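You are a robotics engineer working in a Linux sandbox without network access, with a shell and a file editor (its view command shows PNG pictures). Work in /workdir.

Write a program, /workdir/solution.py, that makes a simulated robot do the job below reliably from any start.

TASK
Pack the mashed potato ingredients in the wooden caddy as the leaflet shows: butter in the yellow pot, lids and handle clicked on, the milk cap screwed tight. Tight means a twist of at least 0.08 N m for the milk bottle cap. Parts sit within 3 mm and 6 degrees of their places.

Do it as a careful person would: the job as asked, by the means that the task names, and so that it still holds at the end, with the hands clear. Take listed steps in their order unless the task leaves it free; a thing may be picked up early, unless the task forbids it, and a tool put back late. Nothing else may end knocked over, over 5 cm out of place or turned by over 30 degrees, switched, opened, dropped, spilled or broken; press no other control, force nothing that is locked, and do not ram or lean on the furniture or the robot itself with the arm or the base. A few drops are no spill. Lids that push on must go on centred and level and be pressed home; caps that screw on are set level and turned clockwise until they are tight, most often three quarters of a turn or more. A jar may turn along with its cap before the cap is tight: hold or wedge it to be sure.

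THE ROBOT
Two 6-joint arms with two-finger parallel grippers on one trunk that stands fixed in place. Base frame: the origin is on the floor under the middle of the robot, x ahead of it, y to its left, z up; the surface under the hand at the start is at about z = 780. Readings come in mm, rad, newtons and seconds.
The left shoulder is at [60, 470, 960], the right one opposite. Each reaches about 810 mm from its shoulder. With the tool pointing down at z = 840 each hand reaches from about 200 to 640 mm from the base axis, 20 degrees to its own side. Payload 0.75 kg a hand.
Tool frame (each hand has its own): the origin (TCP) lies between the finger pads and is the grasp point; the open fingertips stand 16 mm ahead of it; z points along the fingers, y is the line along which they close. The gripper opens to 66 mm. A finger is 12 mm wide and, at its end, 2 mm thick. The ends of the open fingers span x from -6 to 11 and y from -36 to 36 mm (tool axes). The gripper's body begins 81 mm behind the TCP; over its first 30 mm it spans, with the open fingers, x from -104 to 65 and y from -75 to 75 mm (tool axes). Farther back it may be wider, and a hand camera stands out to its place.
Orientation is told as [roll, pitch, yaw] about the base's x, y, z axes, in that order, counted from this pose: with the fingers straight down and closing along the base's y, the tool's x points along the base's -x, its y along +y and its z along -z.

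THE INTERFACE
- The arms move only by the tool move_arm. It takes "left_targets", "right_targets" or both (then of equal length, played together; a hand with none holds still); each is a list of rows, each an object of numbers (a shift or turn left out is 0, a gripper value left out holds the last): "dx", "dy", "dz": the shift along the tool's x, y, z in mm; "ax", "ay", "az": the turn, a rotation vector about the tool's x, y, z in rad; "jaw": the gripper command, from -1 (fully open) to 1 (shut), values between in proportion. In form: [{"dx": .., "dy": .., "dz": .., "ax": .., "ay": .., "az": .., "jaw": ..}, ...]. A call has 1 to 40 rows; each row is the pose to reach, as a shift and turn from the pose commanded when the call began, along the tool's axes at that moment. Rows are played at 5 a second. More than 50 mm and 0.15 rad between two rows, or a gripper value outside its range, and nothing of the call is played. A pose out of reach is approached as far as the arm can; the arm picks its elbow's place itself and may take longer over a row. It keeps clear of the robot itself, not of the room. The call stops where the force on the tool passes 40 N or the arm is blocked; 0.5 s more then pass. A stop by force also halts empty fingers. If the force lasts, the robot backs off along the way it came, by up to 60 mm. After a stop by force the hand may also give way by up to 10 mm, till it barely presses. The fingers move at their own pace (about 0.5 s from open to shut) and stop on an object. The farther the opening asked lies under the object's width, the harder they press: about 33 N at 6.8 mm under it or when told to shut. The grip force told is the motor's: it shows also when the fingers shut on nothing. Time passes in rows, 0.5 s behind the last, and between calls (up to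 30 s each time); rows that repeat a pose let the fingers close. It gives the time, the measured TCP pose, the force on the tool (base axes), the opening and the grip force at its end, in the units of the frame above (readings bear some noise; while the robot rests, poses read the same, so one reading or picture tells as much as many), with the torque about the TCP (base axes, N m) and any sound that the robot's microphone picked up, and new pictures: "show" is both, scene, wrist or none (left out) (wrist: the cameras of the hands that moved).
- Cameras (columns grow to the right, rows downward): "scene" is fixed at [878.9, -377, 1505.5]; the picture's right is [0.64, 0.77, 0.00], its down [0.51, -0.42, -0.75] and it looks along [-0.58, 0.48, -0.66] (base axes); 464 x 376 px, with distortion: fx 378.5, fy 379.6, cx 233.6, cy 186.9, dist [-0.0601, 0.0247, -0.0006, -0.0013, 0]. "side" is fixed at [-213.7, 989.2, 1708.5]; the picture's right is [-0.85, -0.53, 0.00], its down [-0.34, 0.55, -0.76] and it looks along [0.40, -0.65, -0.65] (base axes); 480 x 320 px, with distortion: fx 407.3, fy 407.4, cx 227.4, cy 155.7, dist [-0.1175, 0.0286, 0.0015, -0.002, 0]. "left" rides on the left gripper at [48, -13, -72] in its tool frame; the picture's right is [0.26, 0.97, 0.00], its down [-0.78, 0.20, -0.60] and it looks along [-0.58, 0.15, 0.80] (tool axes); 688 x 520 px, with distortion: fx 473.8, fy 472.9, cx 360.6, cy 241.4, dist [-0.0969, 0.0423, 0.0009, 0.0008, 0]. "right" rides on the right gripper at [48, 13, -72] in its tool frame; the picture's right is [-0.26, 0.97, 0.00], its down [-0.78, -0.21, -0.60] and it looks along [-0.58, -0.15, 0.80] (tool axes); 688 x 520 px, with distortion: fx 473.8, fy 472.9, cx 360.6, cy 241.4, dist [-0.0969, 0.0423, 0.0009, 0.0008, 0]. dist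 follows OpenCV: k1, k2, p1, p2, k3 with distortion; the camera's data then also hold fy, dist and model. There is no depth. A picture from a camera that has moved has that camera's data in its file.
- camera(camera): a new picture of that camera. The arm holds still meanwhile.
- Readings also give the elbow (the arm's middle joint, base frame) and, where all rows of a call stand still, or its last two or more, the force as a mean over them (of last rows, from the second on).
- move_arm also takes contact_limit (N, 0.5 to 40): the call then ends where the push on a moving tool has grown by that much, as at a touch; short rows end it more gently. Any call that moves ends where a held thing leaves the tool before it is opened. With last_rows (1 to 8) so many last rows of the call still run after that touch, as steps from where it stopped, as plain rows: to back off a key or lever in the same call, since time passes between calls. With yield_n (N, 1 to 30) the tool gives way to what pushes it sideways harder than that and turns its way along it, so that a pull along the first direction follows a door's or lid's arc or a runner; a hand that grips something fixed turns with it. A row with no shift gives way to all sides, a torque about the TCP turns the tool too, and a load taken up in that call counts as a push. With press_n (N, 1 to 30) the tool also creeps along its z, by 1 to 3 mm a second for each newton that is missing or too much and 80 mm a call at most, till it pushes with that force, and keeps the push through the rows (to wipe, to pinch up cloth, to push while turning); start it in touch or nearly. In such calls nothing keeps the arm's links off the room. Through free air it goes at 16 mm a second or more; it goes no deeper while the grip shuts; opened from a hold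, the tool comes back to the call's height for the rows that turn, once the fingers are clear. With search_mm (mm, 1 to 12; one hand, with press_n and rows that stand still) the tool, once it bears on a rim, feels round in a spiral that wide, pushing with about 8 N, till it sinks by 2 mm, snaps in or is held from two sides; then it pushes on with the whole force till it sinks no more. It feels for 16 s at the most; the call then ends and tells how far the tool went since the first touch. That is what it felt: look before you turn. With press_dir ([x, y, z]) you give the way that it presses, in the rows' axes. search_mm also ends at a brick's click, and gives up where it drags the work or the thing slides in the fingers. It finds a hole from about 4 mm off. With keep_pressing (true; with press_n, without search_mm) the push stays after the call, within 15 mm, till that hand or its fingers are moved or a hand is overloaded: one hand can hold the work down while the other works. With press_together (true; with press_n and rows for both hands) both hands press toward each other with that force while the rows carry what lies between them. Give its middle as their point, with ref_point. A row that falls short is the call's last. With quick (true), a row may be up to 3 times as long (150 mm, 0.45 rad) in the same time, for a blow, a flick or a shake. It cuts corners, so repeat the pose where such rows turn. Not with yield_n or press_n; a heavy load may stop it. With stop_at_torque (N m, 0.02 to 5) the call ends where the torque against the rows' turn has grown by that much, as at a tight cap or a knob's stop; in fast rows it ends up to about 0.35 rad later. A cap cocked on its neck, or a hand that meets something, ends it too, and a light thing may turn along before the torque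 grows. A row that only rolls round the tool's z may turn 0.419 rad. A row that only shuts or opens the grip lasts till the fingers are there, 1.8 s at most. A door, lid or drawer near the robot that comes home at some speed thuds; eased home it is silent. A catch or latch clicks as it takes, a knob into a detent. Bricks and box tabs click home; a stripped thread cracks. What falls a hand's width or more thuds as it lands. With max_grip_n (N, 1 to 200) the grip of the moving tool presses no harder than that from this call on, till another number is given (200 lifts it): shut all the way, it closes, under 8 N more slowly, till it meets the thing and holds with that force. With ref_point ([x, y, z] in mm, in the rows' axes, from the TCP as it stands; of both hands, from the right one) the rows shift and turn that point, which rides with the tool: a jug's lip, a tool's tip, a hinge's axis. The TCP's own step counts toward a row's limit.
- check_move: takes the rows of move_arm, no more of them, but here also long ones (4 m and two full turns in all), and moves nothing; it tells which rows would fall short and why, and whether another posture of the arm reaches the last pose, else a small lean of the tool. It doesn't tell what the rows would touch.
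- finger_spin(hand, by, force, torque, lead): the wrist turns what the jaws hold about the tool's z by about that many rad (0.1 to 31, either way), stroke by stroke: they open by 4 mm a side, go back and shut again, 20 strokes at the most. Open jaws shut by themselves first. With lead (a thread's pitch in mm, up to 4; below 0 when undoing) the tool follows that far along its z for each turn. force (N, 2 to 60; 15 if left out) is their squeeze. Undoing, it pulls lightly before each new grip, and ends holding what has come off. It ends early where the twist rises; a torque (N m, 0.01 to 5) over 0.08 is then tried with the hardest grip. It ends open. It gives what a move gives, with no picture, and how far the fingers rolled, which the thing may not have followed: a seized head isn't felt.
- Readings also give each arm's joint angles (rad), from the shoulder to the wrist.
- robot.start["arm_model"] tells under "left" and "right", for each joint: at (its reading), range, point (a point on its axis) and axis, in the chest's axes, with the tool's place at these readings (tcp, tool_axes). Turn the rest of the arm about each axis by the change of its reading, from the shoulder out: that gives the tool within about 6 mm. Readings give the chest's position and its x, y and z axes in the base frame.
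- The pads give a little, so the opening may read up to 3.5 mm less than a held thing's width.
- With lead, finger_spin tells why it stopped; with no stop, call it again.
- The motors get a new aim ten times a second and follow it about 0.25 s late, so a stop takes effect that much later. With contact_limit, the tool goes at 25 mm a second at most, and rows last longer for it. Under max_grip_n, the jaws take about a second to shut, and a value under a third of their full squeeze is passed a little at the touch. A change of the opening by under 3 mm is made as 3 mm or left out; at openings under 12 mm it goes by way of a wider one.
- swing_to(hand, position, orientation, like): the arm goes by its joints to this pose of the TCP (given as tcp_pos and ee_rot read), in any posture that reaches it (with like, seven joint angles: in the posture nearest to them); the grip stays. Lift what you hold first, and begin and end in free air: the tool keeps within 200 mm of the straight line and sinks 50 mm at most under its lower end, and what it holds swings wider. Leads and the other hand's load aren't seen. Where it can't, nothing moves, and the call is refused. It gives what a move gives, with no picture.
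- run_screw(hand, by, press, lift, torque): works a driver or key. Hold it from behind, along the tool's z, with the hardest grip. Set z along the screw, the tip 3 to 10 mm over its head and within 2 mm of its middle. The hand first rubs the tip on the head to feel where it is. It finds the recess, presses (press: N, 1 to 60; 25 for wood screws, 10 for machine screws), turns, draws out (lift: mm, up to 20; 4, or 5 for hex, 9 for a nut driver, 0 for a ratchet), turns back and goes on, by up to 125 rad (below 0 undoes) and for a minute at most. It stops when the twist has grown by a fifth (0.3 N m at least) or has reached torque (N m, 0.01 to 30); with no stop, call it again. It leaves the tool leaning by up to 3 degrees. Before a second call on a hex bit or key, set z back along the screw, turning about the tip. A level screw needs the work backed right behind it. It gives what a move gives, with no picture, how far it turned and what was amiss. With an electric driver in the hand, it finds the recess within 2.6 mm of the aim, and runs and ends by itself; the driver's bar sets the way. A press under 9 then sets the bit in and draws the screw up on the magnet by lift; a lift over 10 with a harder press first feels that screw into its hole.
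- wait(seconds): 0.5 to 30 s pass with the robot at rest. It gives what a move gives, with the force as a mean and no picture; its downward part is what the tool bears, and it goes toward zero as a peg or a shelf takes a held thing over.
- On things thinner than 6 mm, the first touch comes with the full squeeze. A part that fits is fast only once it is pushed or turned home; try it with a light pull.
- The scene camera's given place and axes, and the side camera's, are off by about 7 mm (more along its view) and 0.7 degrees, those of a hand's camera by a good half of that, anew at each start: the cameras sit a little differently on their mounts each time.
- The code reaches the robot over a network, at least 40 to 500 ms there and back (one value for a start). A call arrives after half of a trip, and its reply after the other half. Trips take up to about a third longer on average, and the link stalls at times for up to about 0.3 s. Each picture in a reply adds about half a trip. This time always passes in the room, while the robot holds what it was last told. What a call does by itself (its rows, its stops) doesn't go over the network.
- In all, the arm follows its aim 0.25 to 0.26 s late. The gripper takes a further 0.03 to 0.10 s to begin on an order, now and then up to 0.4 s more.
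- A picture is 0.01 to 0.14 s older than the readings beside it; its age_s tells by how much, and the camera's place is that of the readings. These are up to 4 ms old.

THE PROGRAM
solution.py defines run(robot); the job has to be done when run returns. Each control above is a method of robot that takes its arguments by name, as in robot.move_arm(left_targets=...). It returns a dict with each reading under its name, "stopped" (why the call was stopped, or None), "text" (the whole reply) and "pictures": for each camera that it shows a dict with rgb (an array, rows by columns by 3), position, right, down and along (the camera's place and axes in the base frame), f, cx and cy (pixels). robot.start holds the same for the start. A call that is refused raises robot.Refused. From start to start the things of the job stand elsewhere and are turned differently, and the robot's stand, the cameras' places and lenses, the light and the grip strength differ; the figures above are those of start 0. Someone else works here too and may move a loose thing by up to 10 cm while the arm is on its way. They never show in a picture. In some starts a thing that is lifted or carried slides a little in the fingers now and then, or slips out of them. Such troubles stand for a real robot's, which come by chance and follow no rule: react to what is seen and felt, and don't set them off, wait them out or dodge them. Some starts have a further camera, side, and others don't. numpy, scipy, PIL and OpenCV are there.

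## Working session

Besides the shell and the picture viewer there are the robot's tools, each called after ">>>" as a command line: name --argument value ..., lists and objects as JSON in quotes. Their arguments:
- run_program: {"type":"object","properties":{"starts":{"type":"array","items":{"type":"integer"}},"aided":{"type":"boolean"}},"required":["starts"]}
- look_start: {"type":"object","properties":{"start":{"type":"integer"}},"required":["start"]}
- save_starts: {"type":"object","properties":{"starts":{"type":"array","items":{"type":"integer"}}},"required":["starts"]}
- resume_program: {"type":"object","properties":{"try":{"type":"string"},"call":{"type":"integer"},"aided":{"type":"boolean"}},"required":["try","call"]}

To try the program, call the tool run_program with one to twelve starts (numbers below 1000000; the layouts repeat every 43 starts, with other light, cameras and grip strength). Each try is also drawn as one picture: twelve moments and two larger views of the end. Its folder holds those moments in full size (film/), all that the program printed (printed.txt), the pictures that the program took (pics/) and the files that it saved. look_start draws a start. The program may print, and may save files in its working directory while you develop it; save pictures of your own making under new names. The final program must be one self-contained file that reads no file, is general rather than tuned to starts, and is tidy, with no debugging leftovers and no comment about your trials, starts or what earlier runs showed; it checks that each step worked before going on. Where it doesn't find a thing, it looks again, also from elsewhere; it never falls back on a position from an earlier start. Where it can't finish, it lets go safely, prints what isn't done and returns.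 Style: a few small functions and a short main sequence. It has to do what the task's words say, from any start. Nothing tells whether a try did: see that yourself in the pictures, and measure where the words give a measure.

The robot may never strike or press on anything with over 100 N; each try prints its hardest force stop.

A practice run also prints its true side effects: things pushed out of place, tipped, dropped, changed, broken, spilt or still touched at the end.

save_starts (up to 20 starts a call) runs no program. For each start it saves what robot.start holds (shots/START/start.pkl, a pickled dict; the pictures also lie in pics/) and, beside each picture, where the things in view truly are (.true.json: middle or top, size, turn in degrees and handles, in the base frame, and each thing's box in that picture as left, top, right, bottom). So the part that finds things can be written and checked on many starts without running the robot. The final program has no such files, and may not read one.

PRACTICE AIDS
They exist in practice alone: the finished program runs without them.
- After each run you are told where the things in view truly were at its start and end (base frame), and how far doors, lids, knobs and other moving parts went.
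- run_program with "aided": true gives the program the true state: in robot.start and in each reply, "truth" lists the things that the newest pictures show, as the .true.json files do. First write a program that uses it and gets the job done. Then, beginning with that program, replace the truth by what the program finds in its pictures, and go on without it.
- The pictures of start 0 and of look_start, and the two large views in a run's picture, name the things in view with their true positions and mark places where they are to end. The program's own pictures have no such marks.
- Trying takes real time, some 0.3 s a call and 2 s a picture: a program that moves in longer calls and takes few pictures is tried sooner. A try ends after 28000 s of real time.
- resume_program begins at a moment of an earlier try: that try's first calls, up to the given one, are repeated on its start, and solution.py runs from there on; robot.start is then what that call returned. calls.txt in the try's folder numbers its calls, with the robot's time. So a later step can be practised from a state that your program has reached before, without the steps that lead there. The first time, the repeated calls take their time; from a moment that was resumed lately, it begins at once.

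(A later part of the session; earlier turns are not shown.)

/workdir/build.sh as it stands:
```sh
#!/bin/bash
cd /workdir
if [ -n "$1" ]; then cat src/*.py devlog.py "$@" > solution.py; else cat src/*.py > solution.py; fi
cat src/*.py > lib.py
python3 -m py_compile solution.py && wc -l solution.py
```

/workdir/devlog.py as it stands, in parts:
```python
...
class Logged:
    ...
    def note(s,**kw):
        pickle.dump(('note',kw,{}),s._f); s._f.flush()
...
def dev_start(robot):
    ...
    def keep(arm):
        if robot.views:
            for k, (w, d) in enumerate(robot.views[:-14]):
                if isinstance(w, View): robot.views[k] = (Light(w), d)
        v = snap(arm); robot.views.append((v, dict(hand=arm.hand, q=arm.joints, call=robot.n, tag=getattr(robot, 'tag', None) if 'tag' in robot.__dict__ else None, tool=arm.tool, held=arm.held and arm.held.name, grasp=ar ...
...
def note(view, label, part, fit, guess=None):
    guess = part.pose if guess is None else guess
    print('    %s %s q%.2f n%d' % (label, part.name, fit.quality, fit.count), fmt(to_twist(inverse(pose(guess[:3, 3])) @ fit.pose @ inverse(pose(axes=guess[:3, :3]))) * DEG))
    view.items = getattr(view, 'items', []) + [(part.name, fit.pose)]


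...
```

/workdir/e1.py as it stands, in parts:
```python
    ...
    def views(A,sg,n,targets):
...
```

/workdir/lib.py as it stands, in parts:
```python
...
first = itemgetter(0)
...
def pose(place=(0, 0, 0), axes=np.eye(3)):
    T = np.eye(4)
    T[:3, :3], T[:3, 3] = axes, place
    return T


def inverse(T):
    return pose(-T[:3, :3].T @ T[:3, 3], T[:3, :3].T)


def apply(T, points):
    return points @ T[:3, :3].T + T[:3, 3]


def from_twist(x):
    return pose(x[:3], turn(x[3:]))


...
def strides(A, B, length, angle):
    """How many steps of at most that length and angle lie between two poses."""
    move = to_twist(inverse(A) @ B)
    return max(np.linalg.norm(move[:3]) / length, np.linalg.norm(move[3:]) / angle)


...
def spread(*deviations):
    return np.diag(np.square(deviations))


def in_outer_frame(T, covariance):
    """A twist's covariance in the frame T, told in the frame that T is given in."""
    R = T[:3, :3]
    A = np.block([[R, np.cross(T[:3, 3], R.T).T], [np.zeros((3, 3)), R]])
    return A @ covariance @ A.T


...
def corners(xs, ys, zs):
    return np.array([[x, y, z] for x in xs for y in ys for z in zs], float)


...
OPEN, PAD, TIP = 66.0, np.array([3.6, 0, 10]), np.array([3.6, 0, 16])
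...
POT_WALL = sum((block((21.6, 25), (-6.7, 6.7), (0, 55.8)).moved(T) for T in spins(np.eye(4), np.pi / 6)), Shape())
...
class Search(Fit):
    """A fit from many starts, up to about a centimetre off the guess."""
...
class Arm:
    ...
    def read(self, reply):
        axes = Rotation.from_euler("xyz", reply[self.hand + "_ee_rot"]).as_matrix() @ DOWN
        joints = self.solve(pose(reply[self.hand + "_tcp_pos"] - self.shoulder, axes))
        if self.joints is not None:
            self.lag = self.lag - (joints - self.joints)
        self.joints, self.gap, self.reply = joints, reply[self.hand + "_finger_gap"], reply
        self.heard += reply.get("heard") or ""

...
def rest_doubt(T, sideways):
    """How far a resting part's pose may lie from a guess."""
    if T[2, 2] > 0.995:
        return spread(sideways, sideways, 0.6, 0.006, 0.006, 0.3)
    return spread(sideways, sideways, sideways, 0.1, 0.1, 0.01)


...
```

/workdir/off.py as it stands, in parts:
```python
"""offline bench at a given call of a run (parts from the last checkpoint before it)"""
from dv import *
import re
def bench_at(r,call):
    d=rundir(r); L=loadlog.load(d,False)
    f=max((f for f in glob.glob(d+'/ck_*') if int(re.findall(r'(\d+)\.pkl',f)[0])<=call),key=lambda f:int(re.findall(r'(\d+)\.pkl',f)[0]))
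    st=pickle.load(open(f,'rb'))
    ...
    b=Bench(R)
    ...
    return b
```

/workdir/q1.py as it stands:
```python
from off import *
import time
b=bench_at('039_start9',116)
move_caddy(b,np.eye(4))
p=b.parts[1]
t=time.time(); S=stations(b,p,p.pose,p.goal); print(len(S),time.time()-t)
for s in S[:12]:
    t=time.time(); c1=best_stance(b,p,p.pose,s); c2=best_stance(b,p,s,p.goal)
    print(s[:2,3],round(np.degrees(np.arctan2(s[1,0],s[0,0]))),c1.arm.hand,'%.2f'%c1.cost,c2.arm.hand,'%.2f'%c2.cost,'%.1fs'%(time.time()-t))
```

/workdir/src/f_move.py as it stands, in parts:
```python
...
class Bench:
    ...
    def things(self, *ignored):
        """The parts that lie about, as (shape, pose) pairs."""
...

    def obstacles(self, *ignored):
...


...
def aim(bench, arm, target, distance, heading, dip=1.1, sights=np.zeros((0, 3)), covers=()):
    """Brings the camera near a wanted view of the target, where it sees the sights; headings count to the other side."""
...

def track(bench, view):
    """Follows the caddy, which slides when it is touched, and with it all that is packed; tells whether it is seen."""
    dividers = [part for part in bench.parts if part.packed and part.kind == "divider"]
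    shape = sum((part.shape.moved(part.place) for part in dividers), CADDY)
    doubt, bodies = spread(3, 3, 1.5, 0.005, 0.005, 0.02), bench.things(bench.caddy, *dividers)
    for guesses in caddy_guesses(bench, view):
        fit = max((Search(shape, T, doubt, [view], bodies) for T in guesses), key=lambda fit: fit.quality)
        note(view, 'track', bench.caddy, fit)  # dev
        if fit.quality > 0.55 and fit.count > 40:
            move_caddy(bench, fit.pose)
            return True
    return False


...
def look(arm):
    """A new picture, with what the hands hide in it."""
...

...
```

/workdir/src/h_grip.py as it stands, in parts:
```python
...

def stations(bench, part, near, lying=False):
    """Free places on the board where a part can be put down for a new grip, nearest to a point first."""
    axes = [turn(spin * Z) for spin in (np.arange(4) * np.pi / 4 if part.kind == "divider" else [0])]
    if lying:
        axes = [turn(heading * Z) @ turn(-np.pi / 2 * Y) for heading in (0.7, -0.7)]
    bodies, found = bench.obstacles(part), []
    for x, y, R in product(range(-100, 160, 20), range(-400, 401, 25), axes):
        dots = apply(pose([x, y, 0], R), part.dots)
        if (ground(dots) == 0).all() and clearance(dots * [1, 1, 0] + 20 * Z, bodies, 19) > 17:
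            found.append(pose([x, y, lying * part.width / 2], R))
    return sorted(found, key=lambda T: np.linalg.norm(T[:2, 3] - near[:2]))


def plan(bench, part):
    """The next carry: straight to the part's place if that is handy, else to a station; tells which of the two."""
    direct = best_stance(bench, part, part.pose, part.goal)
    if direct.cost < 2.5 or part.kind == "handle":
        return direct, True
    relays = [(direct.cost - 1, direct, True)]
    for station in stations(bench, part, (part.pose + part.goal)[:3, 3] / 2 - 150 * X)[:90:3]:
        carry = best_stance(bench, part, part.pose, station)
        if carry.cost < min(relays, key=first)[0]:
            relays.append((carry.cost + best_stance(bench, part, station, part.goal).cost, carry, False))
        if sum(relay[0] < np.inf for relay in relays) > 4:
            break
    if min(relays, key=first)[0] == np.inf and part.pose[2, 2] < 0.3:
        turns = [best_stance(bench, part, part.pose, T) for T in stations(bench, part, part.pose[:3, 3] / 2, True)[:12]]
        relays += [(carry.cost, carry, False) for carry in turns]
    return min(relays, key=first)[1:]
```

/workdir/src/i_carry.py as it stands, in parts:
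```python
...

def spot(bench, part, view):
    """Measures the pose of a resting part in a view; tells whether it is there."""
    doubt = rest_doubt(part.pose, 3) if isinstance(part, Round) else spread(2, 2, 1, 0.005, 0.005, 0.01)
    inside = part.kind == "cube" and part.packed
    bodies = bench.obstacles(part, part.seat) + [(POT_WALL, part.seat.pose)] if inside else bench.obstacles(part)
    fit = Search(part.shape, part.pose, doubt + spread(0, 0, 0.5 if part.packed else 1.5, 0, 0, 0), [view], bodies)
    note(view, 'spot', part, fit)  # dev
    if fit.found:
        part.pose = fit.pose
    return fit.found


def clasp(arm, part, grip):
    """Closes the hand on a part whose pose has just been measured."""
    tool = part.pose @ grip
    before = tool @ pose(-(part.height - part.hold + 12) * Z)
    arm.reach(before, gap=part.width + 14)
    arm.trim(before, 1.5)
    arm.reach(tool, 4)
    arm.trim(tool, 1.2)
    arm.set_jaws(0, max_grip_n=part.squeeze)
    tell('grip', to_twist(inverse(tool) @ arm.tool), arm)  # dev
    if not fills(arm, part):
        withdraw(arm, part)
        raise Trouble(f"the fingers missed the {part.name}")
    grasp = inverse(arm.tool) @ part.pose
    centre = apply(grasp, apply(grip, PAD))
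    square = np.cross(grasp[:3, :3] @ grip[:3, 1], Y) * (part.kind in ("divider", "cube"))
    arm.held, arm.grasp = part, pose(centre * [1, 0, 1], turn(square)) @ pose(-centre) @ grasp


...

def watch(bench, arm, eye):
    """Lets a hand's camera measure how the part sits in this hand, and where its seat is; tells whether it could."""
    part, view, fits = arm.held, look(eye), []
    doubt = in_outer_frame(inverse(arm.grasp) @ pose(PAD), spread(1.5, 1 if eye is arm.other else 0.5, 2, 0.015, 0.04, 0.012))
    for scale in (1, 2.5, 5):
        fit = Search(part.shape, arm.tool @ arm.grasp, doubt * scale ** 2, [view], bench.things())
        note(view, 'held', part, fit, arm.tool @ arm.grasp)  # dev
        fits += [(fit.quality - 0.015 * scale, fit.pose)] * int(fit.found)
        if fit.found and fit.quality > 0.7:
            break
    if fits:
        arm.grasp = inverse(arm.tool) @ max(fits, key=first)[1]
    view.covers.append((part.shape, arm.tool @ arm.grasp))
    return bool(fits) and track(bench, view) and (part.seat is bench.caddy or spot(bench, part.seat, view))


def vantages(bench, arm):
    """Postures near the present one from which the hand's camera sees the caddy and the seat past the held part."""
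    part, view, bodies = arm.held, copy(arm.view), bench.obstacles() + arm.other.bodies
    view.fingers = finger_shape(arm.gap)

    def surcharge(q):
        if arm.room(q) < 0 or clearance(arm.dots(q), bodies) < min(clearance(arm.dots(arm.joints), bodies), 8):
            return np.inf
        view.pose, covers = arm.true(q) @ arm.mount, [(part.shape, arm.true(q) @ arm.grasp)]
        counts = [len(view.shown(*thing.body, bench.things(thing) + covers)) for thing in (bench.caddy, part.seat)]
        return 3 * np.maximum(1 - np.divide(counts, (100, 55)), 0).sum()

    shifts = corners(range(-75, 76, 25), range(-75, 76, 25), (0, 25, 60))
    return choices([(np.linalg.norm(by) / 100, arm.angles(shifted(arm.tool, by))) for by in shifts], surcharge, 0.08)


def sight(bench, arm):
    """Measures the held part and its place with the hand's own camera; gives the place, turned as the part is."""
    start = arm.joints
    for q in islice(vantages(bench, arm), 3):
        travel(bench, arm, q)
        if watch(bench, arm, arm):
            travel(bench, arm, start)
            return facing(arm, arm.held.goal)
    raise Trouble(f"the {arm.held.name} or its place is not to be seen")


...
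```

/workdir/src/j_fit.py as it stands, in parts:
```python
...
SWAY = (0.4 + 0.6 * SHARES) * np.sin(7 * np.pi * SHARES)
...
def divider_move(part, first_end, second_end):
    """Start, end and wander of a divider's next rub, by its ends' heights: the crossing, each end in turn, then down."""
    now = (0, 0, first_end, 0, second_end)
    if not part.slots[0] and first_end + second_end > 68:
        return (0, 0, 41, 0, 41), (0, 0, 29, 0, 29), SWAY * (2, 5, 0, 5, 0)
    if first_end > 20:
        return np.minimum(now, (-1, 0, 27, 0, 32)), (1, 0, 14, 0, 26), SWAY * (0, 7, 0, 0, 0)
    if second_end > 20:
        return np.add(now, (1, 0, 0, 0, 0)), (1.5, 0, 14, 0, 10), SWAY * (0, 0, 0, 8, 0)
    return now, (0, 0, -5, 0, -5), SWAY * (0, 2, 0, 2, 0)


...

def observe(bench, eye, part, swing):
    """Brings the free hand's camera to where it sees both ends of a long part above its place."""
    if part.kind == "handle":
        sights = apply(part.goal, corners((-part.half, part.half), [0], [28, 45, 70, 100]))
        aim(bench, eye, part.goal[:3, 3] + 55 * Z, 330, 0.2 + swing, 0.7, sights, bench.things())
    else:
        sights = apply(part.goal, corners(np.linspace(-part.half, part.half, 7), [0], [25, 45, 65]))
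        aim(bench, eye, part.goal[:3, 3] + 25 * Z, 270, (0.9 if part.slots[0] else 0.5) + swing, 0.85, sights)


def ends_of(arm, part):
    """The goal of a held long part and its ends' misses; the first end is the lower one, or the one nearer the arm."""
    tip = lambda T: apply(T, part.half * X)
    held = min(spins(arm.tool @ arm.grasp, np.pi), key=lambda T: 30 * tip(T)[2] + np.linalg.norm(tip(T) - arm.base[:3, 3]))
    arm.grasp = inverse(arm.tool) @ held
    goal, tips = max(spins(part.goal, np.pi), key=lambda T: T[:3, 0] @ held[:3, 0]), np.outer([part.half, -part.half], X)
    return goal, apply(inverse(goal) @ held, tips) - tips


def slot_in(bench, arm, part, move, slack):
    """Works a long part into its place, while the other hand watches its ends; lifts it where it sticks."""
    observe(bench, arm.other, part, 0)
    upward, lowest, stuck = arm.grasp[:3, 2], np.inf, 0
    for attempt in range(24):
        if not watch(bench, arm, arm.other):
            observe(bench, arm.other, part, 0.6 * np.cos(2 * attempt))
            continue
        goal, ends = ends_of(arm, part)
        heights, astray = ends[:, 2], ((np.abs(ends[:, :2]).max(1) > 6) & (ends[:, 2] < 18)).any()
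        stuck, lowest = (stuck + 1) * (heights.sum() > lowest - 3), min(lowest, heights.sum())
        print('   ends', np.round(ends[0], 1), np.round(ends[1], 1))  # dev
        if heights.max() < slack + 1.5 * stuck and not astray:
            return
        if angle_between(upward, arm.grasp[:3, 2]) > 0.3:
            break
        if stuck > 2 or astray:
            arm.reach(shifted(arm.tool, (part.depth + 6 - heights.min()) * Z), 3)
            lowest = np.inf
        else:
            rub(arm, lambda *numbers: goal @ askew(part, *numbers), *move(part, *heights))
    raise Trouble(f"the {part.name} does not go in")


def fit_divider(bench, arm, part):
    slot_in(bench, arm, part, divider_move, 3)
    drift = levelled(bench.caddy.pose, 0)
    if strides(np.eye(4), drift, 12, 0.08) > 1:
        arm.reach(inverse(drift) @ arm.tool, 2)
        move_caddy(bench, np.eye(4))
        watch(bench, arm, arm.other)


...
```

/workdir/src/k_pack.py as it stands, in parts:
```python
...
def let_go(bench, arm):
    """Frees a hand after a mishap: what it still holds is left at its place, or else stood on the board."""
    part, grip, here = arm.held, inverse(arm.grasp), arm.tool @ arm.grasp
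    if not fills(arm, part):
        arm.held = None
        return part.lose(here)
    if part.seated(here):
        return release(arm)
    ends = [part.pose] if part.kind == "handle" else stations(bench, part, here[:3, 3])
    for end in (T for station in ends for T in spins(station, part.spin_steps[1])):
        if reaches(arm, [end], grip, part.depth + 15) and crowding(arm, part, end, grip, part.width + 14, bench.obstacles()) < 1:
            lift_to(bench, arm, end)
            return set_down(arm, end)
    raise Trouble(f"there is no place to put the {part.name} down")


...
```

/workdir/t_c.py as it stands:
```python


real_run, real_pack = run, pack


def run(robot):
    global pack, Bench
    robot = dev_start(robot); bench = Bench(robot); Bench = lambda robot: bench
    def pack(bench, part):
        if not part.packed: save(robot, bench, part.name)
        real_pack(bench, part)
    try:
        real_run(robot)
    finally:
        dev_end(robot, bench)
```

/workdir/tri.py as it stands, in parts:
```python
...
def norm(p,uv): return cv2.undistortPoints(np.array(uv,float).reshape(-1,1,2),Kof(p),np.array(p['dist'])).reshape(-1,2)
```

```bash
cd /workdir && cat > rp.py <<'E'
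def path(f): return '/workdir/src/'+f if not f.startswith(('/','t_')) and f[1]=='_' else f
def rep(f,a,b):
    f=path(f); s=open(f).read(); assert s.count(a)==1,(f,s.count(a),a); open(f,'w').write(s.replace(a,b))
def cut(f,a,b,new):
    f=path(f); s=open(f).read(); i=s.index(a); j=s.index(b,i) if b else len(s); open(f,'w').write(s[:i]+new+s[j:])
E
python3 - <<'E'
from rp import *
cut('src/i_carry.py','def watch(bench, arm, eye):','def vantages(bench, arm):','''def watch(bench, arm, views):
    """Measures in views of the hand at rest how the part sits in it, and where its seat is; tells whether it could."""
    part, guess, fits = arm.held, arm.tool @ arm.grasp, []
    for view in views:
        if not track(bench, view, [(part.shape, guess)]):
            return False
        view.pose = inverse(bench.caddy.pose) @ view.pose
    for view in views:
        view.pose = bench.caddy.pose @ view.pose
    doubt = in_outer_frame(inverse(arm.grasp) @ pose(PAD), spread(1.5, 0.5 if view is arm.view else 1, 2, 0.015, 0.04, 0.012))
    for scale in (1, 2.5, 5):
        fit = Search(part.shape, guess, doubt * scale ** 2, views, bench.things())
        for v in views: note(v, 'held' if v is view else None, part, fit, guess)  # dev
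        fits += [(fit.quality - 0.015 * scale, fit.pose)] * int(fit.found)
        if fit.found and fit.quality > 0.7:
            break
    if fits:
        arm.grasp = inverse(arm.tool) @ max(fits, key=first)[1]
    view.covers.append((part.shape, arm.tool @ arm.grasp))
    return bool(fits) and (part.seat is bench.caddy or spot(bench, part.seat, view))


''')
rep('src/i_carry.py','if watch(bench, arm, arm):','if watch(bench, arm, [look(arm)]):')
rep('src/f_move.py','def track(bench, view):','def track(bench, view, covers=()):')
rep('src/f_move.py','bench.things(bench.caddy, *dividers)\n','[*bench.things(bench.caddy, *dividers), *covers]\n')
rep('devlog.py',"    print('    %s %s q%.2f n%d' % (label","    if label: print('    %s %s q%.2f n%d' % (label")
rep('devlog.py','robot.views[:-14]','robot.views[:-3]')
cut('src/j_fit.py','    if first_end > 20:\n        return np.minimum','    return now, (0, 0, -5, 0, -5)','''    if first_end > 21:
        return np.minimum(now, (-2.5, 0, 27, 0, 32)), (2.5, 0, 17, 0, 28), SWAY * (0, 7, 0, 0, 0)
    if second_end > 21:
        return (2.5, 0, 18, 0, min(second_end + 2, 29)), (4, 0, 16, 0, 13), SWAY * (0, 2, 0, 8, 0)
''')
cut('src/j_fit.py','def observe(bench, eye, part, swing):','def ends_of(arm, part):','''def observe(bench, eye, part, headings):
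    """Views of a long part above its place, taken by the free hand's camera along these headings."""
    sights = apply(part.goal, corners(np.linspace(-part.half, part.half, 6), [0], np.linspace(28, part.height + 25, 4)))
    for heading in headings:
        aim(bench, eye, sights.mean(0) - 25 * Z, 245 + 0.55 * part.height, heading, 0.8, sights)
        yield look(eye)


''')
cut('src/j_fit.py','    observe(bench, arm.other, part, 0)\n','        goal, ends = ends_of(arm, part)','''    upward, lowest, stuck, headings = arm.grasp[:3, 2], np.inf, 0, np.array([0.3, 1.3])
    for attempt in range(24):
        headings = headings[::-1]
        if not watch(bench, arm, list(observe(bench, arm.other, part, headings))):
            headings = np.array([0.3, 1.3]) + 0.5 * np.cos(2 * attempt)
            continue
''')
rep('src/j_fit.py','strides(np.eye(4), drift, 12, 0.08) > 1','strides(np.eye(4), drift, 7, 0.05) > 1')
rep('src/j_fit.py','        watch(bench, arm, arm.other)','        watch(bench, arm, [look(arm.other)])')
rep('src/h_grip.py','def stations(bench, part, near, lying=False):\n    """Free places on the board where a part can be put down for a new grip, nearest to a point first."""',
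'''def stretch(bench, *poses):
    """How far beyond its easy reach the better placed arm has to go for all these poses."""
    return max(min(max(np.linalg.norm((T - arm.base)[:2, 3]) for T in poses) for arm in bench.arms) - 560, 0)


def stations(bench, part, start, end, lying=False):
    """Free places on the board where a part can be put down on its way between two poses, the handiest first."""''')
rep('src/h_grip.py','range(-100, 160, 20)','range(-102, 160, 20)')
rep('src/h_grip.py','bodies, 19) > 17','bodies, 19) > 13')
rep('src/h_grip.py','    return sorted(found, key=lambda T: np.linalg.norm(T[:2, 3] - near[:2]))',
'''    way = lambda A, B: stretch(bench, A, B) + np.linalg.norm((A - B)[:2, 3]) ** 2 / 2000
    return sorted(found, key=lambda T: way(start, T) + way(T, end))''')
rep('src/h_grip.py','stations(bench, part, (part.pose + part.goal)[:3, 3] / 2 - 150 * X)[:90:3]','stations(bench, part, part.pose, part.goal)[:40]')
rep('src/h_grip.py','stations(bench, part, part.pose[:3, 3] / 2, True)[:12]','stations(bench, part, part.pose, part.goal, True)[:12]')
rep('src/k_pack.py','stations(bench, part, here[:3, 3])','stations(bench, part, here, here)')
cut('src/i_carry.py','def spot(bench, part, view):','def clasp(','''def spot(bench, part, view):
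    """Measures the pose of a resting part in a view; tells whether it is there."""
    doubt, guesses = rest_doubt(part.pose, 3), [part.pose]
    if not isinstance(part, Round):
        doubt = spread(3, 3, 1, 0.01, 0.005, 0.02)
        guesses += [part.pose @ from_twist([x, y, 0, 0, 0, yaw]) for x, y, yaw in corners((-7, 7), (-12, 0, 12), (-0.1, 0, 0.1))]
    inside = part.kind == "cube" and part.packed
    bodies = bench.obstacles(part, part.seat) + [(POT_WALL, part.seat.pose)] if inside else bench.obstacles(part)
    doubt = doubt + spread(0, 0, 0.5 if part.packed else 1.5, 0, 0, 0)
    fit = max((Search(part.shape, T, doubt, [view], bodies) for T in guesses), key=lambda fit: fit.quality * fit.found)
    note(view, 'spot', part, fit)  # dev
    if fit.found:
        part.pose = fit.pose
    return fit.found


''')
E
./build.sh t_c.py; python3 q1.py
```

```text
1982 solution.py
106 0.8079304695129395
[  -2. -150.] 0 right 0.81 left inf 2.0s
[ -22. -150.] 0 right 1.02 left 5.90 2.7s
[ -42. -150.] 0 right 0.94 left 4.98 2.6s
[  18. -150.] 0 right 0.99 left inf 2.2s
[  18. -200.] 45 right 0.23 left inf 1.4s
[  18. -225.] 90 right 0.24 left inf 1.7s
[  -2. -225.] 90 right 0.24 left inf 1.7s
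[  18. -250.] 90 right 0.25 left inf 1.8s
[  -2. -250.] 90 right 0.25 left inf 1.7s
[-102. -175.] 90 right 0.44 left 1.33 2.2s
[  38. -150.] 0 right 0.79 left inf 1.8s
[  58. -175.] 0 right 0.79 left inf 1.7s
```

```bash
cd /workdir && python3 - <<'E'
from rp import *
rep('src/h_grip.py','way = lambda A, B: stretch(bench, A, B) + np.linalg.norm((A - B)[:2, 3]) ** 2 / 2000','way = lambda A, B: np.hypot(stretch(bench, A, B), np.linalg.norm((A - B)[:2, 3]) / 6) ** 2')
rep('src/h_grip.py','        if sum(relay[0] < np.inf for relay in relays) > 4:\n','        if min(relays, key=first)[0] < 1.5 + k / 10:\n')
rep('src/h_grip.py','    for station in stations(bench, part, part.pose, part.goal)[:40]:','    for k, station in enumerate(stations(bench, part, part.pose, part.goal)[:60]):')
E
./build.sh t_c.py; python3 q1.py; sed -n '/^def plan/,/^$/p' src/h_grip.py
```

```text
1982 solution.py
106 0.9420516490936279
[-102.   50.] 90 right 1.12 left 0.35 1.9s
[-102.   75.] 90 right 1.54 left 0.35 1.9s
[  18. -150.] 0 right 0.99 left inf 2.2s
[  -2. -150.] 0 right 0.81 left inf 2.1s
[ -22. -150.] 0 right 1.02 left 5.90 3.0s
[ -42. -150.] 0 right 0.94 left 4.98 2.8s
[  18. -200.] 45 right 0.23 left inf 1.4s
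[  38. -150.] 0 right 0.79 left inf 1.6s
[  18. -225.] 90 right 0.24 left inf 1.5s
[  58. -175.] 0 right 0.79 left inf 1.5s
[  -2. -225.] 90 right 0.24 left inf 1.6s
[-102. -175.] 90 right 0.44 left 1.33 2.3s
def plan(bench, part):
    """The next carry: straight to the part's place if that is handy, else to a station; tells which of the two."""
    direct = best_stance(bench, part, part.pose, part.goal)
    if direct.cost < 2.5 or part.kind == "handle":
        return direct, True
    relays = [(direct.cost - 1, direct, True)]
    for k, station in enumerate(stations(bench, part, part.pose, part.goal)[:60]):
        carry = best_stance(bench, part, part.pose, station)
        if carry.cost < min(relays, key=first)[0]:
            relays.append((carry.cost + best_stance(bench, part, station, part.goal).cost, carry, False))
        if min(relays, key=first)[0] < 1.5 + k / 10:
            break
    if min(relays, key=first)[0] == np.inf and part.pose[2, 2] < 0.3:
        turns = [best_stance(bench, part, part.pose, T) for T in stations(bench, part, part.pose, part.goal, True)[:12]]
        relays += [(carry.cost, carry, False) for carry in turns]
    return min(relays, key=first)[1:]
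```

```bash
cd /workdir && sed -i 's/^real_run, real_pack = run, pack/WALL = 5400\nreal_run, real_pack = run, pack/' t_c.py && ./build.sh t_c.py && (nohup sh -c 'for i in $(seq 1 100); do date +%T; free -m | sed -n 2p; uptime; sleep 60; done' > mem.log 2>&1 &)
```

```text
1983 solution.py
```

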